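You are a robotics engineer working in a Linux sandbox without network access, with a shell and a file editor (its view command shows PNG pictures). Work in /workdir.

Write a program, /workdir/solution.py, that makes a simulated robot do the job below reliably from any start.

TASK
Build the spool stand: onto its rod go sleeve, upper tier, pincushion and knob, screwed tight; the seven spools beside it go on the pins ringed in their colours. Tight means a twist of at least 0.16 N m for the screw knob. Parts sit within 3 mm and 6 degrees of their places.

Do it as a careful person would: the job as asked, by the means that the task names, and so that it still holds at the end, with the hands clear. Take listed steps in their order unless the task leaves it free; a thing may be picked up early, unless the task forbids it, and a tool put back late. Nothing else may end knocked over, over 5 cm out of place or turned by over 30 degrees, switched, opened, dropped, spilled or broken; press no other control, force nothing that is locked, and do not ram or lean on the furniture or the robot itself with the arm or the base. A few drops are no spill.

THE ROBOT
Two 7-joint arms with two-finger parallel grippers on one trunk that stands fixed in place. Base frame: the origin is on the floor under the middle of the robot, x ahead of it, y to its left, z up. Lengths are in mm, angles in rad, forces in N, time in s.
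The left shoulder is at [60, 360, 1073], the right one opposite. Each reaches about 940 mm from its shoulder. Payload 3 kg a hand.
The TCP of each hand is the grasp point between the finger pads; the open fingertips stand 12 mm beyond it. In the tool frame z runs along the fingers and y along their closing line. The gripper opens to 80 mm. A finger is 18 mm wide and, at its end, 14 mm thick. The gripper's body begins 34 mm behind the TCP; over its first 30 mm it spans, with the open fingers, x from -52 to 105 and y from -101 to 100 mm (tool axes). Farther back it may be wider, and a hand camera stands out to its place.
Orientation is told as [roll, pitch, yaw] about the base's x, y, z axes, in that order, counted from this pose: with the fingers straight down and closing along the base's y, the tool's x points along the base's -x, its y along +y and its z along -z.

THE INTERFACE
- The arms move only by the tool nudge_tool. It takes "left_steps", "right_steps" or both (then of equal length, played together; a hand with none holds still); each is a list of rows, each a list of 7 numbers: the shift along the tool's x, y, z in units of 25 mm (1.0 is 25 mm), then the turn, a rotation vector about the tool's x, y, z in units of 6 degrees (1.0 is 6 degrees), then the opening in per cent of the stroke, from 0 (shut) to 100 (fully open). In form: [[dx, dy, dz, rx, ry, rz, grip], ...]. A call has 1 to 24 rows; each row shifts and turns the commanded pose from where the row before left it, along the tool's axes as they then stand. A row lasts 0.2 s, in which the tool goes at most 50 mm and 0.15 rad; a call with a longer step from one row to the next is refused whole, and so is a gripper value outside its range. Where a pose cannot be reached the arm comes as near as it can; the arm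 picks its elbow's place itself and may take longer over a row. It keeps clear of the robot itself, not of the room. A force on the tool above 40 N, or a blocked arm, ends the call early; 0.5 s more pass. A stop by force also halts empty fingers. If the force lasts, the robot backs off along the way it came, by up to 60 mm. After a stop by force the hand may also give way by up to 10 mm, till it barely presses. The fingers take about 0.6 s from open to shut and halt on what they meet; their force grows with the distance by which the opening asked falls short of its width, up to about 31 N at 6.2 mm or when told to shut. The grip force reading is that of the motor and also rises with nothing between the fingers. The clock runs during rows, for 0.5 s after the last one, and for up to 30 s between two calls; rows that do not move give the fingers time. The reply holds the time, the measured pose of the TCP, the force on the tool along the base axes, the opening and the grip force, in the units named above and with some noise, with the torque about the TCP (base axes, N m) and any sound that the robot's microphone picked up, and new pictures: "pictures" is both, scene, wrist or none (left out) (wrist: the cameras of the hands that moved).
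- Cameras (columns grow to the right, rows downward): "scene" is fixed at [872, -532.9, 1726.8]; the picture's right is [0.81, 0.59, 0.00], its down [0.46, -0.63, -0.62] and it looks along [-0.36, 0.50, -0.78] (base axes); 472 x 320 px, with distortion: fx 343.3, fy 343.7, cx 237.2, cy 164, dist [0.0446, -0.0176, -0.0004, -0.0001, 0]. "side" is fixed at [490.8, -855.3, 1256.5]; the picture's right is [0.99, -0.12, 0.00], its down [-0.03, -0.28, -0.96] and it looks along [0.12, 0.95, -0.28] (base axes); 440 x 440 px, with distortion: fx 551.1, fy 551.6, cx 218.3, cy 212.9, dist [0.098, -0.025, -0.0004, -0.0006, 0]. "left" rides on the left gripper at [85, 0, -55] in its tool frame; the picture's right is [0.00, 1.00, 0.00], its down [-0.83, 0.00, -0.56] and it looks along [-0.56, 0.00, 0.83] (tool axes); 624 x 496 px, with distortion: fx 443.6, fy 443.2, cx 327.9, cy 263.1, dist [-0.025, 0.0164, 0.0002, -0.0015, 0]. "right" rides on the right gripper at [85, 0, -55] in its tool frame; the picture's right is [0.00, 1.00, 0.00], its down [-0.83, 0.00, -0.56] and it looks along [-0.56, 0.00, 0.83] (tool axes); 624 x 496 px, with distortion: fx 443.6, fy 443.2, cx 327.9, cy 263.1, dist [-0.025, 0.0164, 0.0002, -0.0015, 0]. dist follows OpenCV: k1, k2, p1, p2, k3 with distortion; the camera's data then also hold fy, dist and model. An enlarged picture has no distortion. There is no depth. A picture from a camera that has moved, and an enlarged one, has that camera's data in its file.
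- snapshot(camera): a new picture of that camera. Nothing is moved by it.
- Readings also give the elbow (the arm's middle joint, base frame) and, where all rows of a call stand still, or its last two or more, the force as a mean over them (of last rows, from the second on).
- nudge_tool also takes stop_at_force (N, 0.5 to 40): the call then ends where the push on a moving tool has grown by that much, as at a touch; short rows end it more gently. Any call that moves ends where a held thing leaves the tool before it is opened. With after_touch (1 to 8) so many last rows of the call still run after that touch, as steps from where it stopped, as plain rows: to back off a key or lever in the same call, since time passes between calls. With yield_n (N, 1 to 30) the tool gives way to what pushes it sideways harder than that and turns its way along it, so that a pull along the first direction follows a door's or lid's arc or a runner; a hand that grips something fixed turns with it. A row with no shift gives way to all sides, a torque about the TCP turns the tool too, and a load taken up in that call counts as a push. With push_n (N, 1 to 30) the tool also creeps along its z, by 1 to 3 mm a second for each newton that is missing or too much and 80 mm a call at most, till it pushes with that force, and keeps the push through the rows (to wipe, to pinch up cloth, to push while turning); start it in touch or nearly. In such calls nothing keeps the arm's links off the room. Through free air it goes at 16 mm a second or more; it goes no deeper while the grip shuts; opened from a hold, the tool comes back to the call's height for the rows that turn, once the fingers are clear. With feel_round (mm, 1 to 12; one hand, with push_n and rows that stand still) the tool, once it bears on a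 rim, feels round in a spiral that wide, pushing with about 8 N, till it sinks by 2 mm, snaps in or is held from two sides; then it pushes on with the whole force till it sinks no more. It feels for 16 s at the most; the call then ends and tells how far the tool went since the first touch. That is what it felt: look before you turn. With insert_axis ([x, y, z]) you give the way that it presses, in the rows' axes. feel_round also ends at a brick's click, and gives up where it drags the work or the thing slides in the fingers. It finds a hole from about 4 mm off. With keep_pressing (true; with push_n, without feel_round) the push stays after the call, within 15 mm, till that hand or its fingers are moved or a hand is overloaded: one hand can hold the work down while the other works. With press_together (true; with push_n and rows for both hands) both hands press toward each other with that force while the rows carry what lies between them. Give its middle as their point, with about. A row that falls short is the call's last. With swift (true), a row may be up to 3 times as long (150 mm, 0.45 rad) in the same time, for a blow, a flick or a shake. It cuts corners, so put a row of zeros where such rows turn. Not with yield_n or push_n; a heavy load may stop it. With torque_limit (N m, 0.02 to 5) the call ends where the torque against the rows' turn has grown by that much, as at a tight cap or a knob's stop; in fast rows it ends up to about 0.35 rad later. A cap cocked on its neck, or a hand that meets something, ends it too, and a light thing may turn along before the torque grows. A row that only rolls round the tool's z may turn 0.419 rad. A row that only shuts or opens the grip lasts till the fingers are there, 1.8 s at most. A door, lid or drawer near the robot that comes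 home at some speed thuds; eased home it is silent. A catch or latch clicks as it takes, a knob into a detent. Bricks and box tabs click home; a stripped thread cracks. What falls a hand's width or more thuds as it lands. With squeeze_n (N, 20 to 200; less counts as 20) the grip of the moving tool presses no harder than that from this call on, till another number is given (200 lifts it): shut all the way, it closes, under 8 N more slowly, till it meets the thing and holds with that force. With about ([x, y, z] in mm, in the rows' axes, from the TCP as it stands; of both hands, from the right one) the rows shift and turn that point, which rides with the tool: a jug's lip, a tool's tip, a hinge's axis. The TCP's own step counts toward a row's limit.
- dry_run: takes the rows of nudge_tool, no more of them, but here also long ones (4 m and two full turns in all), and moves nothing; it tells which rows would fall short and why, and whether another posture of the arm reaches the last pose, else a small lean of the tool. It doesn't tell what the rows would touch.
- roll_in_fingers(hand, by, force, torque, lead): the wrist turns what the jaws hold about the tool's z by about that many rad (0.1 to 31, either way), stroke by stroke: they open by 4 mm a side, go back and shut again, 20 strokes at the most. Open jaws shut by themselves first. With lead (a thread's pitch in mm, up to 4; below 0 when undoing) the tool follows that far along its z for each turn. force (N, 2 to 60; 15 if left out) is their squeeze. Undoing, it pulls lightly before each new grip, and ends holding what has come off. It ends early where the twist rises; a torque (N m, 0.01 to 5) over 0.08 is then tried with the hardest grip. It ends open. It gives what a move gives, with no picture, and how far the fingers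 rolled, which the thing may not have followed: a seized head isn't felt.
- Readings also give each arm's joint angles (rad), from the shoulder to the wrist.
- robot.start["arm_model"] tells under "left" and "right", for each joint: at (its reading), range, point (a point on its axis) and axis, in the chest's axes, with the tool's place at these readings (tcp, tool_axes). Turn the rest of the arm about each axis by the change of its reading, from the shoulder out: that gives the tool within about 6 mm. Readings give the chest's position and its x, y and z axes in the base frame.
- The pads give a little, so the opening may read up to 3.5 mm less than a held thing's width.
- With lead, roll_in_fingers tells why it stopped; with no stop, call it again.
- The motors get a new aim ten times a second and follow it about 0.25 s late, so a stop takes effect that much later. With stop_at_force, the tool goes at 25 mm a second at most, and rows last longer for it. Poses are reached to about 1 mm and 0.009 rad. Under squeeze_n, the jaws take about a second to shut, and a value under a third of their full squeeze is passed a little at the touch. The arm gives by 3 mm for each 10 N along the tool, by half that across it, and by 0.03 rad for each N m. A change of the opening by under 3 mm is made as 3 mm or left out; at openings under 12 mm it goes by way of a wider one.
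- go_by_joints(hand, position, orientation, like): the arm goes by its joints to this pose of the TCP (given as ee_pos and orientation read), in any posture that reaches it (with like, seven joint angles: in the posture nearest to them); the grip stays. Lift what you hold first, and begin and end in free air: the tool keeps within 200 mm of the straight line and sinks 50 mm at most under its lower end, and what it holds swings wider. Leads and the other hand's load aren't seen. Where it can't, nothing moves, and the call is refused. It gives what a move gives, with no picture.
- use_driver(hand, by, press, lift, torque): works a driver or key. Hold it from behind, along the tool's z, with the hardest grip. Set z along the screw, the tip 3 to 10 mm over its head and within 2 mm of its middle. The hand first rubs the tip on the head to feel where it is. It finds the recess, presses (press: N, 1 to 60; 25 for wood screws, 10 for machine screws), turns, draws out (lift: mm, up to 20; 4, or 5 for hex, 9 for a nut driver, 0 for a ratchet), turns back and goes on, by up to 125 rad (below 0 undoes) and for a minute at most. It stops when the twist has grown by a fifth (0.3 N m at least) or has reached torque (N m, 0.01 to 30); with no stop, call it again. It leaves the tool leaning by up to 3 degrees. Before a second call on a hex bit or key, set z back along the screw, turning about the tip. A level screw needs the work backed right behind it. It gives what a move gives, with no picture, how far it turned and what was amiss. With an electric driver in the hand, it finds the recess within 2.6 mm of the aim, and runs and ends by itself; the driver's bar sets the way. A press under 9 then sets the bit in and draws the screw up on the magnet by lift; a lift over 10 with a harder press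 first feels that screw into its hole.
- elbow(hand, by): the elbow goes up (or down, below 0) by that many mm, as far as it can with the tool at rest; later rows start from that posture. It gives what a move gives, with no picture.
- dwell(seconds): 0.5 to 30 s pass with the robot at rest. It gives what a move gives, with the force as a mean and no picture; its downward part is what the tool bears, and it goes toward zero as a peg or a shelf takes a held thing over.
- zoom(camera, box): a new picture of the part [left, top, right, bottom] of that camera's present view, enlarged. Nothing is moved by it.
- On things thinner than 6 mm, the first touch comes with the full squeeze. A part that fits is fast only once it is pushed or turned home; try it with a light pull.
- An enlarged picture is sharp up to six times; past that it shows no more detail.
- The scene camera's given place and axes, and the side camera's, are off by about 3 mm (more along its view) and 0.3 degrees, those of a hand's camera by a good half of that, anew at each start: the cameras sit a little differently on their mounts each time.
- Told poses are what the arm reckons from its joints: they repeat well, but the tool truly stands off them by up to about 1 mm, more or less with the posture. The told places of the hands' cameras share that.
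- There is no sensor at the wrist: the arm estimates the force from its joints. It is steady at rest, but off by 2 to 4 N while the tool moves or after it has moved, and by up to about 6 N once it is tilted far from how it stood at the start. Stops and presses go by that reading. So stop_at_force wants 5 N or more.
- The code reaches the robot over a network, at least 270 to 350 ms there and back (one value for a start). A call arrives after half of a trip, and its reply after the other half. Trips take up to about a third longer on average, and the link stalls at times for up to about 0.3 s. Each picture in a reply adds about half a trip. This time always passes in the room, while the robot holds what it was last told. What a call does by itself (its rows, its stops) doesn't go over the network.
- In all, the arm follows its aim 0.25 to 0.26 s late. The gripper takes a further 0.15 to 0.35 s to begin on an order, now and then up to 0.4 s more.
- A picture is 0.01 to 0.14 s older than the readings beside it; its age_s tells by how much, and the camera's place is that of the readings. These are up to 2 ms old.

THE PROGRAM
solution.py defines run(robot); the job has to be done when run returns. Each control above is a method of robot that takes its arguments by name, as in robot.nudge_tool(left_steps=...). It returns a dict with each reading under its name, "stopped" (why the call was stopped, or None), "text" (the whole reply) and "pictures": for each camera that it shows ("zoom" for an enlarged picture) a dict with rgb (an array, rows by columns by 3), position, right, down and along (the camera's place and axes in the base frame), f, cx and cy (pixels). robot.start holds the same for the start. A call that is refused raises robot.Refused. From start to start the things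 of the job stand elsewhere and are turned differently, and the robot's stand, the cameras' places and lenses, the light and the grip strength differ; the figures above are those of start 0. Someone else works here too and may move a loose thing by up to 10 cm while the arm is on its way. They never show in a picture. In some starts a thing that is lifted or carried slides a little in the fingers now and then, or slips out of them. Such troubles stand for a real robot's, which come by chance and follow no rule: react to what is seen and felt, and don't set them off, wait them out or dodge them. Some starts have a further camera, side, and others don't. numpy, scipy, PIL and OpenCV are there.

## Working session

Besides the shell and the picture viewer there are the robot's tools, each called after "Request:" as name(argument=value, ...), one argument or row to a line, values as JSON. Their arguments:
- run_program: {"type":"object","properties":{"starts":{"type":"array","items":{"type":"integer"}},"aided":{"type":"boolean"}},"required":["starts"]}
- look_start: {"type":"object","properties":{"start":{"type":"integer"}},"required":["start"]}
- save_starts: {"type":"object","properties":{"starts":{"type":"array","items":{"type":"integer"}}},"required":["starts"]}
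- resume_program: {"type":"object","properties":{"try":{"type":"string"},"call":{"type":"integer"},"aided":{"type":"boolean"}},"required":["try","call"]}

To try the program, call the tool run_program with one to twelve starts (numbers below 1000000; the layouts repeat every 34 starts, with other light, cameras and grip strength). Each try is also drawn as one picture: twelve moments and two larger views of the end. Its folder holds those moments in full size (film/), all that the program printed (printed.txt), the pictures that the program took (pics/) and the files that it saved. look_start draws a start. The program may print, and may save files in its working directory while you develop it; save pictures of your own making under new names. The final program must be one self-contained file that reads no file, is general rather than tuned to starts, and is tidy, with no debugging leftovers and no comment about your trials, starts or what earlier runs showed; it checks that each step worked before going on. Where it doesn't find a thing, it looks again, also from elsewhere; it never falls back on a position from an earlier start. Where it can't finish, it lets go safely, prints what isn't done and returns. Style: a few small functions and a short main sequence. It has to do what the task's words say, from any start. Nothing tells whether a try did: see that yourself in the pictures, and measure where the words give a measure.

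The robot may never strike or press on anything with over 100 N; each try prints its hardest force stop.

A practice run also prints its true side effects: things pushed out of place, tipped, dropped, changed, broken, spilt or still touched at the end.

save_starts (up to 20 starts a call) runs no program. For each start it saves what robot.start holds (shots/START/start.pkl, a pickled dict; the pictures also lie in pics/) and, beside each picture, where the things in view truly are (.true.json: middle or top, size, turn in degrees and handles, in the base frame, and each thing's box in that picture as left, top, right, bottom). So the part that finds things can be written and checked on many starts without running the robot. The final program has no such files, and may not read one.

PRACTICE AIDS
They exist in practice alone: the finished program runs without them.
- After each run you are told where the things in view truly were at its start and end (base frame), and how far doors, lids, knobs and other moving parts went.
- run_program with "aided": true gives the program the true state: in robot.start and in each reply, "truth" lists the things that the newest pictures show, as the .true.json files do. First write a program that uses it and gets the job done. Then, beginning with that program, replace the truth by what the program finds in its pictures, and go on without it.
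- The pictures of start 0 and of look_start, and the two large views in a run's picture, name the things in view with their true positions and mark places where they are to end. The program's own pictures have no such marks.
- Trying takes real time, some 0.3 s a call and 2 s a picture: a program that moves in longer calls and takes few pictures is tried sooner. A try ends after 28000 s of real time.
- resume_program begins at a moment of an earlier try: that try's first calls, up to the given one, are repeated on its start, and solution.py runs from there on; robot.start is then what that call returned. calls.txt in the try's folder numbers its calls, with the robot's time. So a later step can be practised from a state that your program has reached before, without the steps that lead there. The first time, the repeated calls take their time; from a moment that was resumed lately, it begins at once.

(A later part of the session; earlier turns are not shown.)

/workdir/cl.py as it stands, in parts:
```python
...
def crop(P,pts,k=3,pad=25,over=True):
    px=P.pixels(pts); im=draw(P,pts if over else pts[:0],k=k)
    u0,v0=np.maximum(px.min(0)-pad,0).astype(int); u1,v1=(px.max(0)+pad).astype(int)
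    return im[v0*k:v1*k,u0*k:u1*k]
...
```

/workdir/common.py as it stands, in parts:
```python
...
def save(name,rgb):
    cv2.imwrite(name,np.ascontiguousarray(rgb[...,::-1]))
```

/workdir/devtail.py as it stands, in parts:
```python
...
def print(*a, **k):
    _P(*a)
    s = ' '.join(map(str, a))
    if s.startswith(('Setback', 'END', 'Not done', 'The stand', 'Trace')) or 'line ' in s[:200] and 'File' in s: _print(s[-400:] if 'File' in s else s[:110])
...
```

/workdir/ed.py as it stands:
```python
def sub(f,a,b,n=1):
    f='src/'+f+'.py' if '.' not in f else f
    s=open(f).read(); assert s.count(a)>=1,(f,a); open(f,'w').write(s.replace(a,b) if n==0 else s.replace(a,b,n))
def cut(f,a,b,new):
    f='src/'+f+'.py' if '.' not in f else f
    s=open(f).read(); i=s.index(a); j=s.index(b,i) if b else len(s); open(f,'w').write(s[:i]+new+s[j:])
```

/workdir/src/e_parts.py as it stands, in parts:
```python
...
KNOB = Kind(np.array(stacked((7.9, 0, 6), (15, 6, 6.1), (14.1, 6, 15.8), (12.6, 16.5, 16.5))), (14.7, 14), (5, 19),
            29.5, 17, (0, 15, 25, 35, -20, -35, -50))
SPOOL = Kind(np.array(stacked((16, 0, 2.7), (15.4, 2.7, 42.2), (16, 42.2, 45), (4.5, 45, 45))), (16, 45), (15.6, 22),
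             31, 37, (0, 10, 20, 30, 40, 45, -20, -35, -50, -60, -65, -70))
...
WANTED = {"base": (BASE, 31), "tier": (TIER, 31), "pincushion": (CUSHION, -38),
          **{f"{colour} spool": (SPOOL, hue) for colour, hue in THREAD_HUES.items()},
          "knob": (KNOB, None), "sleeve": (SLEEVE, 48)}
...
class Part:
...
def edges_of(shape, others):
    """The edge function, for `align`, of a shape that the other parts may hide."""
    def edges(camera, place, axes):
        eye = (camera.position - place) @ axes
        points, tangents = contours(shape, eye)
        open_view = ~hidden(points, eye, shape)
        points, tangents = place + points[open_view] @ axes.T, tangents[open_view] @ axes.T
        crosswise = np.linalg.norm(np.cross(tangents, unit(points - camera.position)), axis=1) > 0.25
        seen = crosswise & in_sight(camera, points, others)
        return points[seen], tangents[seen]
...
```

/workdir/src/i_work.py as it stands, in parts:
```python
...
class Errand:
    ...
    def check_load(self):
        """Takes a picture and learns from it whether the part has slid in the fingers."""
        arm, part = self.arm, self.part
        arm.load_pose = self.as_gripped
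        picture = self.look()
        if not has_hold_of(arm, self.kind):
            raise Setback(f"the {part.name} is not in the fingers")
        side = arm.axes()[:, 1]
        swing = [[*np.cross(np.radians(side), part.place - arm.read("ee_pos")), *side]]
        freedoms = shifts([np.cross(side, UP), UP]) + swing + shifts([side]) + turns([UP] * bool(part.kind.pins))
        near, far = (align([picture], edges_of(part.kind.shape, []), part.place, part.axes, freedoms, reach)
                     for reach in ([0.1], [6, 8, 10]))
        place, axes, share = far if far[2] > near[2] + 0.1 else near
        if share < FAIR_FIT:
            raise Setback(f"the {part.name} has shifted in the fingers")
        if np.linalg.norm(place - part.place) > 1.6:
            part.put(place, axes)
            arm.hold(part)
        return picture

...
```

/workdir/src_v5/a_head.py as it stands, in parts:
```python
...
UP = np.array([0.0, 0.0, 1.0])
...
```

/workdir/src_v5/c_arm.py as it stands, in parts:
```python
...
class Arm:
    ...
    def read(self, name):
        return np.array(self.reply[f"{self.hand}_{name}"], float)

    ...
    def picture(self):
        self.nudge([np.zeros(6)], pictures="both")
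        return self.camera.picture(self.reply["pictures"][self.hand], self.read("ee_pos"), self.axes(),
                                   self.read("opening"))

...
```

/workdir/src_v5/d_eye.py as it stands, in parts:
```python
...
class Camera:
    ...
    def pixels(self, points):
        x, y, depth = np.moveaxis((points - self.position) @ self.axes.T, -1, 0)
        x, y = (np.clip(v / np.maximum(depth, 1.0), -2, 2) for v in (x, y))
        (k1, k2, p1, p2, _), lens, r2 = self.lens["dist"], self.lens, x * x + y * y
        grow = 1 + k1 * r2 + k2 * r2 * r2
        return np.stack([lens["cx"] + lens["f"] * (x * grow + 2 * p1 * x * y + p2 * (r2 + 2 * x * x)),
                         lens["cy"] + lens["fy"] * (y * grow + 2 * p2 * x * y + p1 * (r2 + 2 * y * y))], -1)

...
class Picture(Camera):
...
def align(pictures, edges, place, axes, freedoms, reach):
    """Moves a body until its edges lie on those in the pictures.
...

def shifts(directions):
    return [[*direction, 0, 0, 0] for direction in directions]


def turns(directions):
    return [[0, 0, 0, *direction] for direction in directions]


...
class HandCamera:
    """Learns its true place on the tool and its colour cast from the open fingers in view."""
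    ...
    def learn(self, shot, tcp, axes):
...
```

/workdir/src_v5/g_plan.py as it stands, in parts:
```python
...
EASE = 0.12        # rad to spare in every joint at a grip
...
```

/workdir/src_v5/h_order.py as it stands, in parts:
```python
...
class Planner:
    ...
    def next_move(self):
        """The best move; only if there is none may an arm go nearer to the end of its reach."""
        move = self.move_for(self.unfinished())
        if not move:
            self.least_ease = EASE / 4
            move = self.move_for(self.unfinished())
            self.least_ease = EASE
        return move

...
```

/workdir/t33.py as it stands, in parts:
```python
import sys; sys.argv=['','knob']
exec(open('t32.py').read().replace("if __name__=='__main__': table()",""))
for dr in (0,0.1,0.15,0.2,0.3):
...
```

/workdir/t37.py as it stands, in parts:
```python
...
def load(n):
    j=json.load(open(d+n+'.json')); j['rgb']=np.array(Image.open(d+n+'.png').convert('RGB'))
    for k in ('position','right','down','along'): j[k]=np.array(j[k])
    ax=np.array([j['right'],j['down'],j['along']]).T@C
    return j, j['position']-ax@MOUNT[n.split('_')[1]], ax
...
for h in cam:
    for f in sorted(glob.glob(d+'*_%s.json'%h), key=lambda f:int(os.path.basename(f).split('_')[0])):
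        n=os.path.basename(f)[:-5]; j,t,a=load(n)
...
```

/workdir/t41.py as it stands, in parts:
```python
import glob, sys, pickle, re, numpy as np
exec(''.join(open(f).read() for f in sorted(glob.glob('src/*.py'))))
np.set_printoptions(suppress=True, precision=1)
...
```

```bash
cd /workdir; cat chk.py; python chk.py <<'E'
270 723 92 996 98  723 92 961 -19  723 93 1018 -136  723 93 1059 150  685 121 956 0  695 55 956 0  760 64 956 0  751 130 956 0  750 66 1018 0  733 129 1018 0  686 84 1018 0  723 92 1080 0
264 686 -8 996 -10  686 -8 961 0  686 -8 1018 -152  686 -8 1059 0  725 20 956 0  660 30 956 0  648 -34 956 0  713 -46 956 0  704 -41 1018 0  707 25 1018 0  648 -6 1018 0  686 -8 1080 0
240 642 -71 996 82  643 -71 961 0  642 -71 1018 -38  642 -71 1059 0  614 -33 956 0  605 -99 956 0  670 -108 956 0  680 -42 956 0  665 -42 1018 0  604 -67 1018 0  656 -107 1018 0  642 -71 1080 0
242 725 31 996 -123  725 32 961 0  725 31 1018 -145  726 31 1059 0  735 -15 956 0  770 42 956 0  716 77 956 0  679 20 956 0  748 0 1018 0  741 65 1018 0  688 27 1018 0  725 31 1080 0
244 725 -118 996 88  725 -117 961 0  725 -118 1018 79  725 -117 1059 0  693 -83 956 0  690 -150 956 0  757 -152 956 0  759 -86 956 0  688 -111 1018 0  737 -153 1018 0  749 -89 1018 0  725 -118 1080 0
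247 769 -128 996 -171  769 -127 961 0  769 -128 1018 83  769 -128 1059 0  742 -165 956 0  807 -155 956 0  798 -90 956 0  732 -100 956 0  732 -124 1018 0  784 -163 1018 0  792 -97 1018 0  769 -128 1080 0
248 706 37 996 -90  705 37 961 0  706 38 1018 -144  705 38 1059 0  738 4 956 0  739 71 956 0  672 71 956 0  672 4 956 0  727 7 1018 0  721 72 1018 0  668 34 1018 0  706 37 1080 0
252 741 -31 996 -1  741 -31 961 0  740 -31 1018 96  740 -31 1059 0  774 1 956 0  709 2 956 0  707 -64 956 0  774 -65 956 0  703 -35 1018 0  762 -62 1018 0  756 3 1018 0  683 -219 919 0
254 712 -14 996 -86  711 -15 961 0  712 -15 1018 -151  712 -15 1059 0  747 -46 956 0  743 21 956 0  677 16 956 0  681 -50 956 0  730 -48 1018 0  731 18 1018 0  674 -15 1018 0  712 -14 1080 0
258 725 -122 996 -2  726 -122 961 0  725 -122 1018 -159  725 -122 1059 0  760 -90 956 0  693 -87 956 0  691 -154 956 0  757 -157 956 0  739 -157 1018 0  749 -93 1018 0  688 -117 1018 0  725 -122 1080 0
260 780 -134 996 -172  780 -134 961 0  780 -134 1018 -158  779 -134 1059 0  752 -172 956 0  817 -162 956 0  808 -97 956 0  742 -106 956 0  794 -170 1018 0  804 -105 1018 0  742 -129 1018 0  780 -134 1080 0
265 756 -123 996 -107  756 -123 961 0  756 -123 1018 -160  756 -123 1059 0  777 -165 956 0  797 -101 956 0  734 -82 956 0  713 -145 956 0  769 -159 1018 0  780 -94 1018 0  718 -117 1018 0  756 -123 1080 0
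E
ls -l --time-style=full-iso runs/030_start*/printed.txt | awk '{print $7,$9}'
```

```text
# chk.py: paste "truly, at the end" lines on stdin -> checks the finished stand
import sys,re,numpy as np
Z={'spool stand base':996,'brass sleeve':961,'upper tier':1018,'pincushion':1059,'screw knob':1080}
PIN={'red':('spool stand base',45,47,956),'blue':('spool stand base',135,47,956),'yellow':('spool stand base',225,47,956),'white':('spool stand base',315,47,956),
 'green':('upper tier',90,38,1018),'orange':('upper tier',210,38,1018),'purple':('upper tier',330,38,1018)}
def check(tag,T):
    b=T['spool stand base'][0]; e={}
    for n,z in Z.items(): e[n]=np.linalg.norm(T[n][0]-[*b[:2],z])
    for c,(h,a,r,z) in PIN.items():
        p,y=T[h]; e[c]=np.linalg.norm(T[c+' cotton spool'][0]-[p[0]+r*np.cos(np.radians(y+a)),p[1]+r*np.sin(np.radians(y+a)),z])
    w=max(e,key=e.get); print(tag,'OK' if e[w]<3 else 'BAD','worst',w,'%.1f'%e[w])
N=list(Z)[:4]+[c+' cotton spool' for c in PIN]+['screw knob']
for l in sys.stdin:   # tag then 12 x (x y z yaw) in report order
    v=l.split()
    if v: a=np.array(v[1:],float).reshape(12,4); check(v[0],{n:(r[:3],r[3]) for n,r in zip(N,a)})
270 OK worst upper tier 1.0
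264 OK worst orange 1.2
240 OK worst orange 1.3
242 OK worst blue 1.6
244 OK worst orange 1.0
247 OK worst yellow 1.4
248 OK worst pincushion 1.4
252 BAD worst screw knob 254.2
254 OK worst brass sleeve 1.4
258 OK worst purple 1.1
260 OK worst orange 1.1
265 OK worst white 1.5
22:00:18.697285083 runs/030_start240/printed.txt
22:06:34.929300952 runs/030_start242/printed.txt
22:01:43.701288668 runs/030_start244/printed.txt
21:59:07.909282097 runs/030_start247/printed.txt
22:05:26.469298064 runs/030_start248/printed.txt
22:08:43.609306379 runs/030_start252/printed.txt
21:59:10.973282226 runs/030_start254/printed.txt
22:00:53.013286530 runs/030_start258/printed.txt
22:02:33.273290759 runs/030_start260/printed.txt
22:01:27.621287990 runs/030_start264/printed.txt
22:06:47.025301462 runs/030_start265/printed.txt
22:09:14.001307661 runs/030_start270/printed.txt
```

```bash
cd /workdir; python - <<'E'
import json,glob,os,numpy as np
d='runs/030_start252/pics/'
for f in sorted(glob.glob(d+'*_left.json')+glob.glob(d+'*_right.json'), key=lambda f:int(os.path.basename(f).split('_')[0])):
    n=int(os.path.basename(f).split('_')[0]); j=json.load(open(f))
    if j['position'][2]<1300 and (n>330 or n<130): print(os.path.basename(f)[:-5], j['position'], np.round(j['along'],2))
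E
```

```text
000_left [463.4, 315.2, 1264.9] [ 0.56 -0.   -0.83]
000_right [425.0, -174.4, 1290.1] [ 0.56 -0.   -0.83]
002_left [463.5, 315.5, 1283.6] [ 0.56 -0.   -0.83]
007_right [425.0, -174.4, 1290.1] [ 0.56 -0.   -0.83]
050_left [573.8, 5.8, 1071.1] [ 0.56  0.   -0.83]
057_left [557.5, -78.2, 1071.5] [ 0.56  0.   -0.83]
063_left [557.4, -78.4, 1056.2] [ 0.56  0.   -0.83]
071_right [680.1, -12.7, 1160.5] [ 0.81 -0.   -0.58]
082_right [641.0, -31.4, 1125.6] [ 0.81 -0.   -0.58]
090_right [667.1, -319.4, 1125.8] [-0.16  0.56 -0.81]
095_right [665.6, -320.1, 1125.2] [-0.15  0.56 -0.81]
101_right [760.4, -108.2, 1197.9] [-0.15  0.56 -0.81]
104_right [748.1, -59.4, 1238.1] [-0.16  0.56 -0.81]
114_right [747.5, -59.0, 1133.5] [-0.16  0.56 -0.81]
123_right [682.0, 111.8, 1005.0] [ 0.96 -0.   -0.27]
128_right [682.6, 111.3, 1004.6] [ 0.96 -0.   -0.27]
336_right [571.9, -173.0, 1037.4] [ 0.69  0.09 -0.72]
341_right [569.9, -174.5, 1037.3] [ 0.69  0.09 -0.72]
344_right [647.8, -44.7, 1151.7] [ 0.69  0.09 -0.72]
353_right [648.6, -44.1, 1151.6] [ 0.69  0.09 -0.72]
361_right [793.6, -223.3, 1013.1] [-0.22  0.83 -0.51]
369_right [562.7, -221.9, 1013.1] [ 0.86 -0.   -0.51]
375_right [564.8, -221.8, 998.1] [ 0.86 -0.   -0.51]
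383_right [579.8, -222.4, 1052.2] [ 0.56 -0.   -0.83]
388_right [579.5, -222.3, 1052.3] [ 0.56 -0.   -0.83]
391_right [654.6, -32.7, 1166.3] [ 0.56 -0.   -0.83]
442_right [587.3, -222.2, 1052.2] [ 0.56 -0.   -0.83]
447_right [583.9, -223.4, 1052.4] [ 0.56 -0.   -0.83]
450_right [655.2, -30.9, 1166.6] [ 0.56  0.   -0.83]
497_right [593.9, -219.9, 1051.8] [ 0.56 -0.   -0.83]
502_right [591.7, -221.0, 1052.7] [ 0.56 -0.   -0.83]
505_right [655.3, -31.3, 1166.6] [ 0.56 -0.   -0.83]
```

```bash
cd /workdir; export OMP_NUM_THREADS=1; cat > t42.py <<'E'
import json, glob, os, sys, numpy as np
from PIL import Image, ImageDraw
exec(''.join(open(f).read() for f in sorted(glob.glob('src/*.py'))))
np.set_printoptions(suppress=True, precision=2)
C=np.array([[0,1,0],[-0.8290,0,-0.5592],[-0.5592,0,0.8290]])
class Run:
    def __init__(s,d,hand,mount): 
        s.d,s.M,s.cam=d+'/pics/',np.array(mount,float),HandCamera()
        for f in sorted(glob.glob(s.d+'*_%s.json'%hand), key=lambda f:int(os.path.basename(f).split('_')[0]))[1:]:
            j,t,a=s.load(os.path.basename(f)[:-5])
            if t[2]>1200 and len(s.cam.mounts)<12: s.cam.learn(j,t,a)
        print('mount',np.median(s.cam.mounts,0))
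    def load(s,n):
        j=json.load(open(s.d+n+'.json')); j['rgb']=np.array(Image.open(s.d+n+'.png').convert('RGB'))
        for k in ('position','right','down','along'): j[k]=np.array(j[k])
        ax=np.array([j['right'],j['down'],j['along']]).T@C
        return j, j['position']-ax@s.M, ax
    def pic(s,n,op): j,t,a=s.load(n); p=s.cam.picture(j,t,a,op); p.tcp=t; p.tool=a; return p
if __name__=='__main__':
    R=Run('runs/030_start252','right',(85.5,0,-55.3)); ims=[]
    for n in ('388','391','447','450','502','505'):
        p=R.pic(n+'_right',29.5); t,side=p.tcp,p.tool[:,1]; place=t-17*UP
        fr=shifts([np.cross(side,UP),UP])+[[*np.cross(np.radians(side), place-t), *side]]+shifts([side])
        print(n,'tcp',t); F=[]
        for reach in ([0.1],[6,8,10]):
            pl,ax,sh=align([p],edges_of(KNOB.shape,[]),place,np.eye(3),fr,reach); F.append((pl,ax))
            print('   ',reach,pl-place,np.degrees(np.arcsin(ax[:2,2])),round(sh,2))
        im=Image.fromarray(p.lens['rgb']).resize((624*3,496*3),Image.LANCZOS); D=ImageDraw.Draw(im)
        for (P,A),c in zip(F,('lime','red')):
            for u,v in p.pixels(edges_of(KNOB.shape,[])(p,P,A)[0])*3+1: D.ellipse([u-2,v-2,u+2,v+2],fill=c)
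        ims.append(im.crop((700,940,1300,1488)))
    out=Image.new('RGB',(1800,1096))
    for i,im in enumerate(ims): out.paste(im,((i//2)*600,(i%2)*548))
    out.save('k252.png')
E
python t42.py
```

```text
mount [ 84.05   0.14 -56.24]
388 tcp [ 665.18 -222.16  997.28]
    [0.1] [0.27 0.08 0.48] [0.38 0.  ] 0.5
    [6, 8, 10] [ 2.7   0.02 -3.18] [4.18 0.01] 0.57
391 tcp [ 740.28  -32.54 1111.28]
    [0.1] [0.35 0.14 0.51] [0.13 0.  ] 0.52
    [6, 8, 10] [ 2.89  0.08 -3.3 ] [4.08 0.01] 0.58
447 tcp [ 669.63 -223.29  997.46]
    [0.1] [-0.16  0.07  0.37] [0.48 0.  ] 0.5
    [6, 8, 10] [ 1.33 -0.01 -2.27] [3.82 0.01] 0.54
450 tcp [ 740.91  -30.78 1111.63]
    [0.1] [-0.01  0.12  0.23] [0.59 0.  ] 0.53
    [6, 8, 10] [-5.66  0.09  8.27] [-6.6  -0.02] 0.64
502 tcp [ 677.2  -221.28  997.41]
    [0.1] [0.14 0.09 0.63] [ 0.64 -0.  ] 0.51
    [6, 8, 10] [ 2.26  0.01 -3.08] [ 5.38 -0.01] 0.56
505 tcp [ 740.77  -31.58 1111.26]
    [0.1] [0.22 0.09 0.55] [ 0.79 -0.  ] 0.53
    [6, 8, 10] [-4.51  0.1   7.72] [-6.76  0.01] 0.62
```

View /workdir/k252.png

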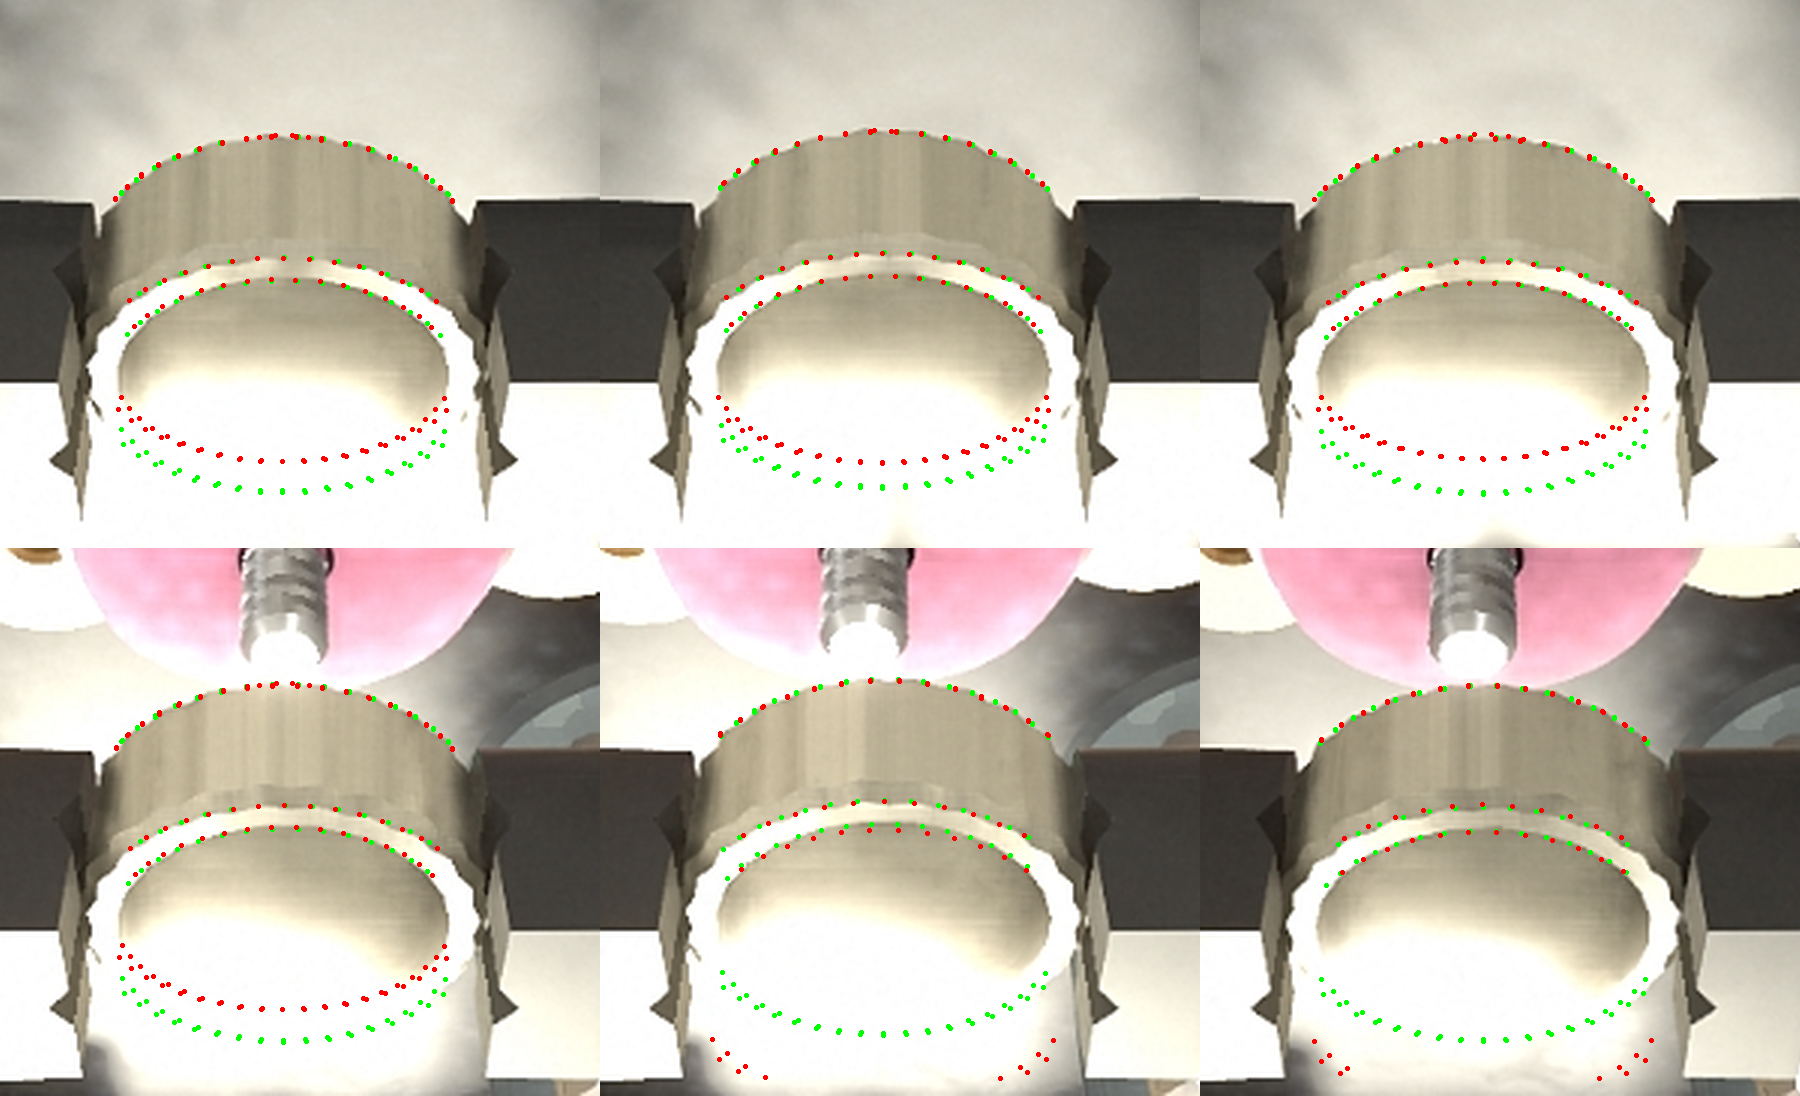

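```bash
cd /workdir; export OMP_NUM_THREADS=1; rm -rf src_v6; cp -r src src_v6; python - <<'E'
from ed import sub
sub('i_work','''        near, far = (align([picture], edges_of(part.kind.shape, []), part.place, part.axes, freedoms, reach)
                     for reach in ([0.1], [6, 8, 10]))
        place, axes, share = far if far[2] > near[2] + 0.1 else near
''','''        place, axes, share = align_warily(picture, edges_of(part.kind.shape, []), part.place, part.axes, freedoms,
                                          [6, 8, 10])
''')
sub('d_eye','''def shifts(directions):
''','''def align_warily(picture, edges, place, axes, freedoms, reach):
    """The nearest fit, unless a farther one meets clearly more edges; those it puts out of view count as missed."""
    near, far = (align([picture], edges, place, axes, freedoms, within) for within in ([0.1], reach))
    near_count, far_count = (len(edges(picture, *fit[:2])[0]) for fit in (near, far))
    return far if far[2] * min(far_count / max(near_count, 1), 1) > near[2] + 0.1 else near


def shifts(directions):
''')
sub('h_order','''        """The best move; only if there is none may an arm go nearer to the end of its reach."""''',
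'''        """The best move; only if there is none may an arm near the end of its reach or repeat what has failed."""''')
sub('h_order','''            self.least_ease = EASE / 4
''','''            self.least_ease, self.failures = EASE / 4, Counter()
''')
E
diff -r src_v6 src | grep -c '^[<>]'
cat > t43.py <<'E'
from t42 import *
import pickle
rng=np.random.default_rng(int(sys.argv[1]))
def both(p,kind,place,axes,tcp,side):
    fr=shifts([np.cross(side,UP),UP])+[[*np.cross(np.radians(side), place-tcp), *side]]+shifts([side])+turns([UP]*bool(kind.pins))
    e=edges_of(kind.shape,[]); near,far=(align([p],e,place,axes,fr,r) for r in ([0.1],[6,8,10]))
    a,b=(len(e(p,*f[:2])[0]) for f in (near,far))
    return (far if far[2]>near[2]+.1 else near),(far if far[2]*min(b/max(a,1),1)>near[2]+.1 else near)
if sys.argv[1]=='0':
    R=Run('runs/030_start252','right',(85.5,0,-55.3)); bad=np.zeros(2); n=0
    for k in ('388','391','447','450','502','505'):
        p=R.pic(k+'_right',29.5)
        for _ in range(12):
            true=p.tcp-16.5*UP; n+=1
            bad+=[np.linalg.norm(f[0]-true)>2.5 for f in both(p,KNOB,true+rng.normal(0,.5,3)*[1,0,1],np.eye(3),p.tcp,p.tool[:,1])]
    print('252 false slides old/new',bad,'of',n)
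fs=sorted(glob.glob('runs/02[356]_*/c*_load.pkl')); fs=[fs[i] for i in rng.permutation(len(fs))]; res={}
import time; t0=time.time()
for f in fs:
    if time.time()-t0>100: break
    c=pickle.load(open(f,'rb')); kind=WANTED[c['name']][0]
    if c['share']<.45 or kind is SPOOL and rng.random()<.7: continue
    p=Picture(c['shot'],c['position'],c['tint']); p.usable=c['usable'].astype(np.float32)
    h=[k for k in ('left','right') if np.linalg.norm(c['position']-c['reply'][k+'_ee_pos'])<120][0]
    tcp=np.array(c['reply'][h+'_ee_pos']); side=p.axes[0]
    for tag,s in (('still',0),('slid',1)):
        T=Rotation.from_rotvec(side*s*rng.uniform(-6,6),degrees=True).as_matrix()
        start=tcp+T@(c['place']-tcp)+s*(np.cross(side,UP)*rng.uniform(-4,4)+UP*rng.uniform(-2,6))
        res.setdefault((c['name'].split()[-1],tag),[]).append([np.linalg.norm((f[0]-c['place'])[:2])>2.5 for f in both(p,kind,start,T@c['axes'],tcp,side)])
for k in sorted(res): print(k,len(res[k]),'wrong old/new',np.sum(res[k],0))
E
(python t43.py 0 > o0.txt 2>&1 & python t43.py 1 > o1.txt 2>&1; wait); cat o0.txt o1.txt
```

```text
16
mount [ 84.05   0.14 -56.24]
252 false slides old/new [22.  0.] of 72
('knob', 'slid') 67 wrong old/new [4 4]
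('knob', 'still') 67 wrong old/new [1 1]
('pincushion', 'slid') 54 wrong old/new [0 0]
('pincushion', 'still') 54 wrong old/new [0 0]
('sleeve', 'slid') 88 wrong old/new [27 27]
('sleeve', 'still') 88 wrong old/new [0 0]
('spool', 'slid') 142 wrong old/new [4 4]
('spool', 'still') 142 wrong old/new [0 0]
('tier', 'slid') 82 wrong old/new [0 0]
('tier', 'still') 82 wrong old/new [0 0]
('knob', 'slid') 67 wrong old/new [6 7]
('knob', 'still') 67 wrong old/new [1 1]
('pincushion', 'slid') 54 wrong old/new [0 0]
('pincushion', 'still') 54 wrong old/new [0 0]
('sleeve', 'slid') 88 wrong old/new [24 23]
('sleeve', 'still') 88 wrong old/new [0 0]
('spool', 'slid') 125 wrong old/new [4 5]
('spool', 'still') 125 wrong old/new [0 0]
('tier', 'slid') 82 wrong old/new [0 0]
('tier', 'still') 82 wrong old/new [0 0]
```

```bash
cd /workdir && ls && cat src/*.py > /tmp/cand.py && python -m py_compile /tmp/cand.py && wc /tmp/cand.py && awk 'length>120' /tmp/cand.py | wc -l && diff final_030.py /tmp/cand.py; cmp solution.py final_030.py
```

```text
ca.py
chk.py
cl.py
common.py
cv.py
dev.py
devdrop.py
devknob.py
devresume.py
devscrew.py
devtail.py
e1.py
e2.py
ed.py
feas.py
final_027.py
final_030.py
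fing.py
fz1.pkl
fz2.pkl
geo.py
k236.png
k236b.png
k236c.png
k236d.png
k236e.png
k252.png
lay.py
lib.py
load.py
log.txt
mk.sh
mont.py
o0.txt
o1.txt
o2.txt
pics
plan_test.py
prof.py
rl.py
runs
scenes.py
shots
sm.py
solution.py
src
src_v1
src_v2
src_v3
src_v4
src_v5
src_v6
start0
sv.py
t1.py
t13.py
t14.py
t15.py
t16.py
t17.py
t18.py
t19.py
t2.py
t20.py
t21.py
t22.py
t23.py
t24.py
t25.py
t26.py
t27.py
t28.py
t29.py
t30.py
t31.py
t32.py
t33.py
t34.py
t35.py
t36.py
t37.py
t38.py
t39.py
t4.py
t40.py
t41.py
t42.py
t43.py
t5.py
t6.py
t7.py
t8.py
t9.py
tile.py
v
 1930 11229 92800 /tmp/cand.py
0
469a470,476
> def align_warily(picture, edges, place, axes, freedoms, reach):
>     """The nearest fit, unless a farther one meets clearly more edges; those it puts out of view count as missed."""
>     near, far = (align([picture], edges, place, axes, freedoms, within) for within in ([0.1], reach))
>     near_count, far_count = (len(edges(picture, *fit[:2])[0]) for fit in (near, far))
>     return far if far[2] * min(far_count / max(near_count, 1), 1) > near[2] + 0.1 else near
> 
> 
1402c1409
<         """The best move; only if there is none may an arm go nearer to the end of its reach."""
---
>         """The best move; only if there is none may an arm near the end of its reach or repeat what has failed."""
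1405c1412
<             self.least_ease = EASE / 4
---
>             self.least_ease, self.failures = EASE / 4, Counter()
1651,1653c1658,1659
<         near, far = (align([picture], edges_of(part.kind.shape, []), part.place, part.axes, freedoms, reach)
<                      for reach in ([0.1], [6, 8, 10]))
<         place, axes, share = far if far[2] > near[2] + 0.1 else near
---
>         place, axes, share = align_warily(picture, edges_of(part.kind.shape, []), part.place, part.axes, freedoms,
>                                           [6, 8, 10])
```

```bash
cd /workdir && cat chk.py
```

```text
# chk.py: paste "truly, at the end" lines on stdin -> checks the finished stand
import sys,re,numpy as np
Z={'spool stand base':996,'brass sleeve':961,'upper tier':1018,'pincushion':1059,'screw knob':1080}
PIN={'red':('spool stand base',45,47,956),'blue':('spool stand base',135,47,956),'yellow':('spool stand base',225,47,956),'white':('spool stand base',315,47,956),
 'green':('upper tier',90,38,1018),'orange':('upper tier',210,38,1018),'purple':('upper tier',330,38,1018)}
def check(tag,T):
    b=T['spool stand base'][0]; e={}
    for n,z in Z.items(): e[n]=np.linalg.norm(T[n][0]-[*b[:2],z])
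    for c,(h,a,r,z) in PIN.items():
        p,y=T[h]; e[c]=np.linalg.norm(T[c+' cotton spool'][0]-[p[0]+r*np.cos(np.radians(y+a)),p[1]+r*np.sin(np.radians(y+a)),z])
    w=max(e,key=e.get); print(tag,'OK' if e[w]<3 else 'BAD','worst',w,'%.1f'%e[w])
N=list(Z)[:4]+[c+' cotton spool' for c in PIN]+['screw knob']
for l in sys.stdin:   # tag then 12 x (x y z yaw) in report order
    v=l.split()
    if v: a=np.array(v[1:],float).reshape(12,4); check(v[0],{n:(r[:3],r[3]) for n,r in zip(N,a)})
```

```bash
cd /workdir && cat src/*.py > solution.py && cp solution.py final_031.py && rm -rf src_v7 && cp -r src src_v7 && python -m py_compile solution.py && python -m pyflakes solution.py 2>&1 | head; grep -n "open(\|pickle\|truth" solution.py | head
```

```text
python3.13: No module named pyflakes
```

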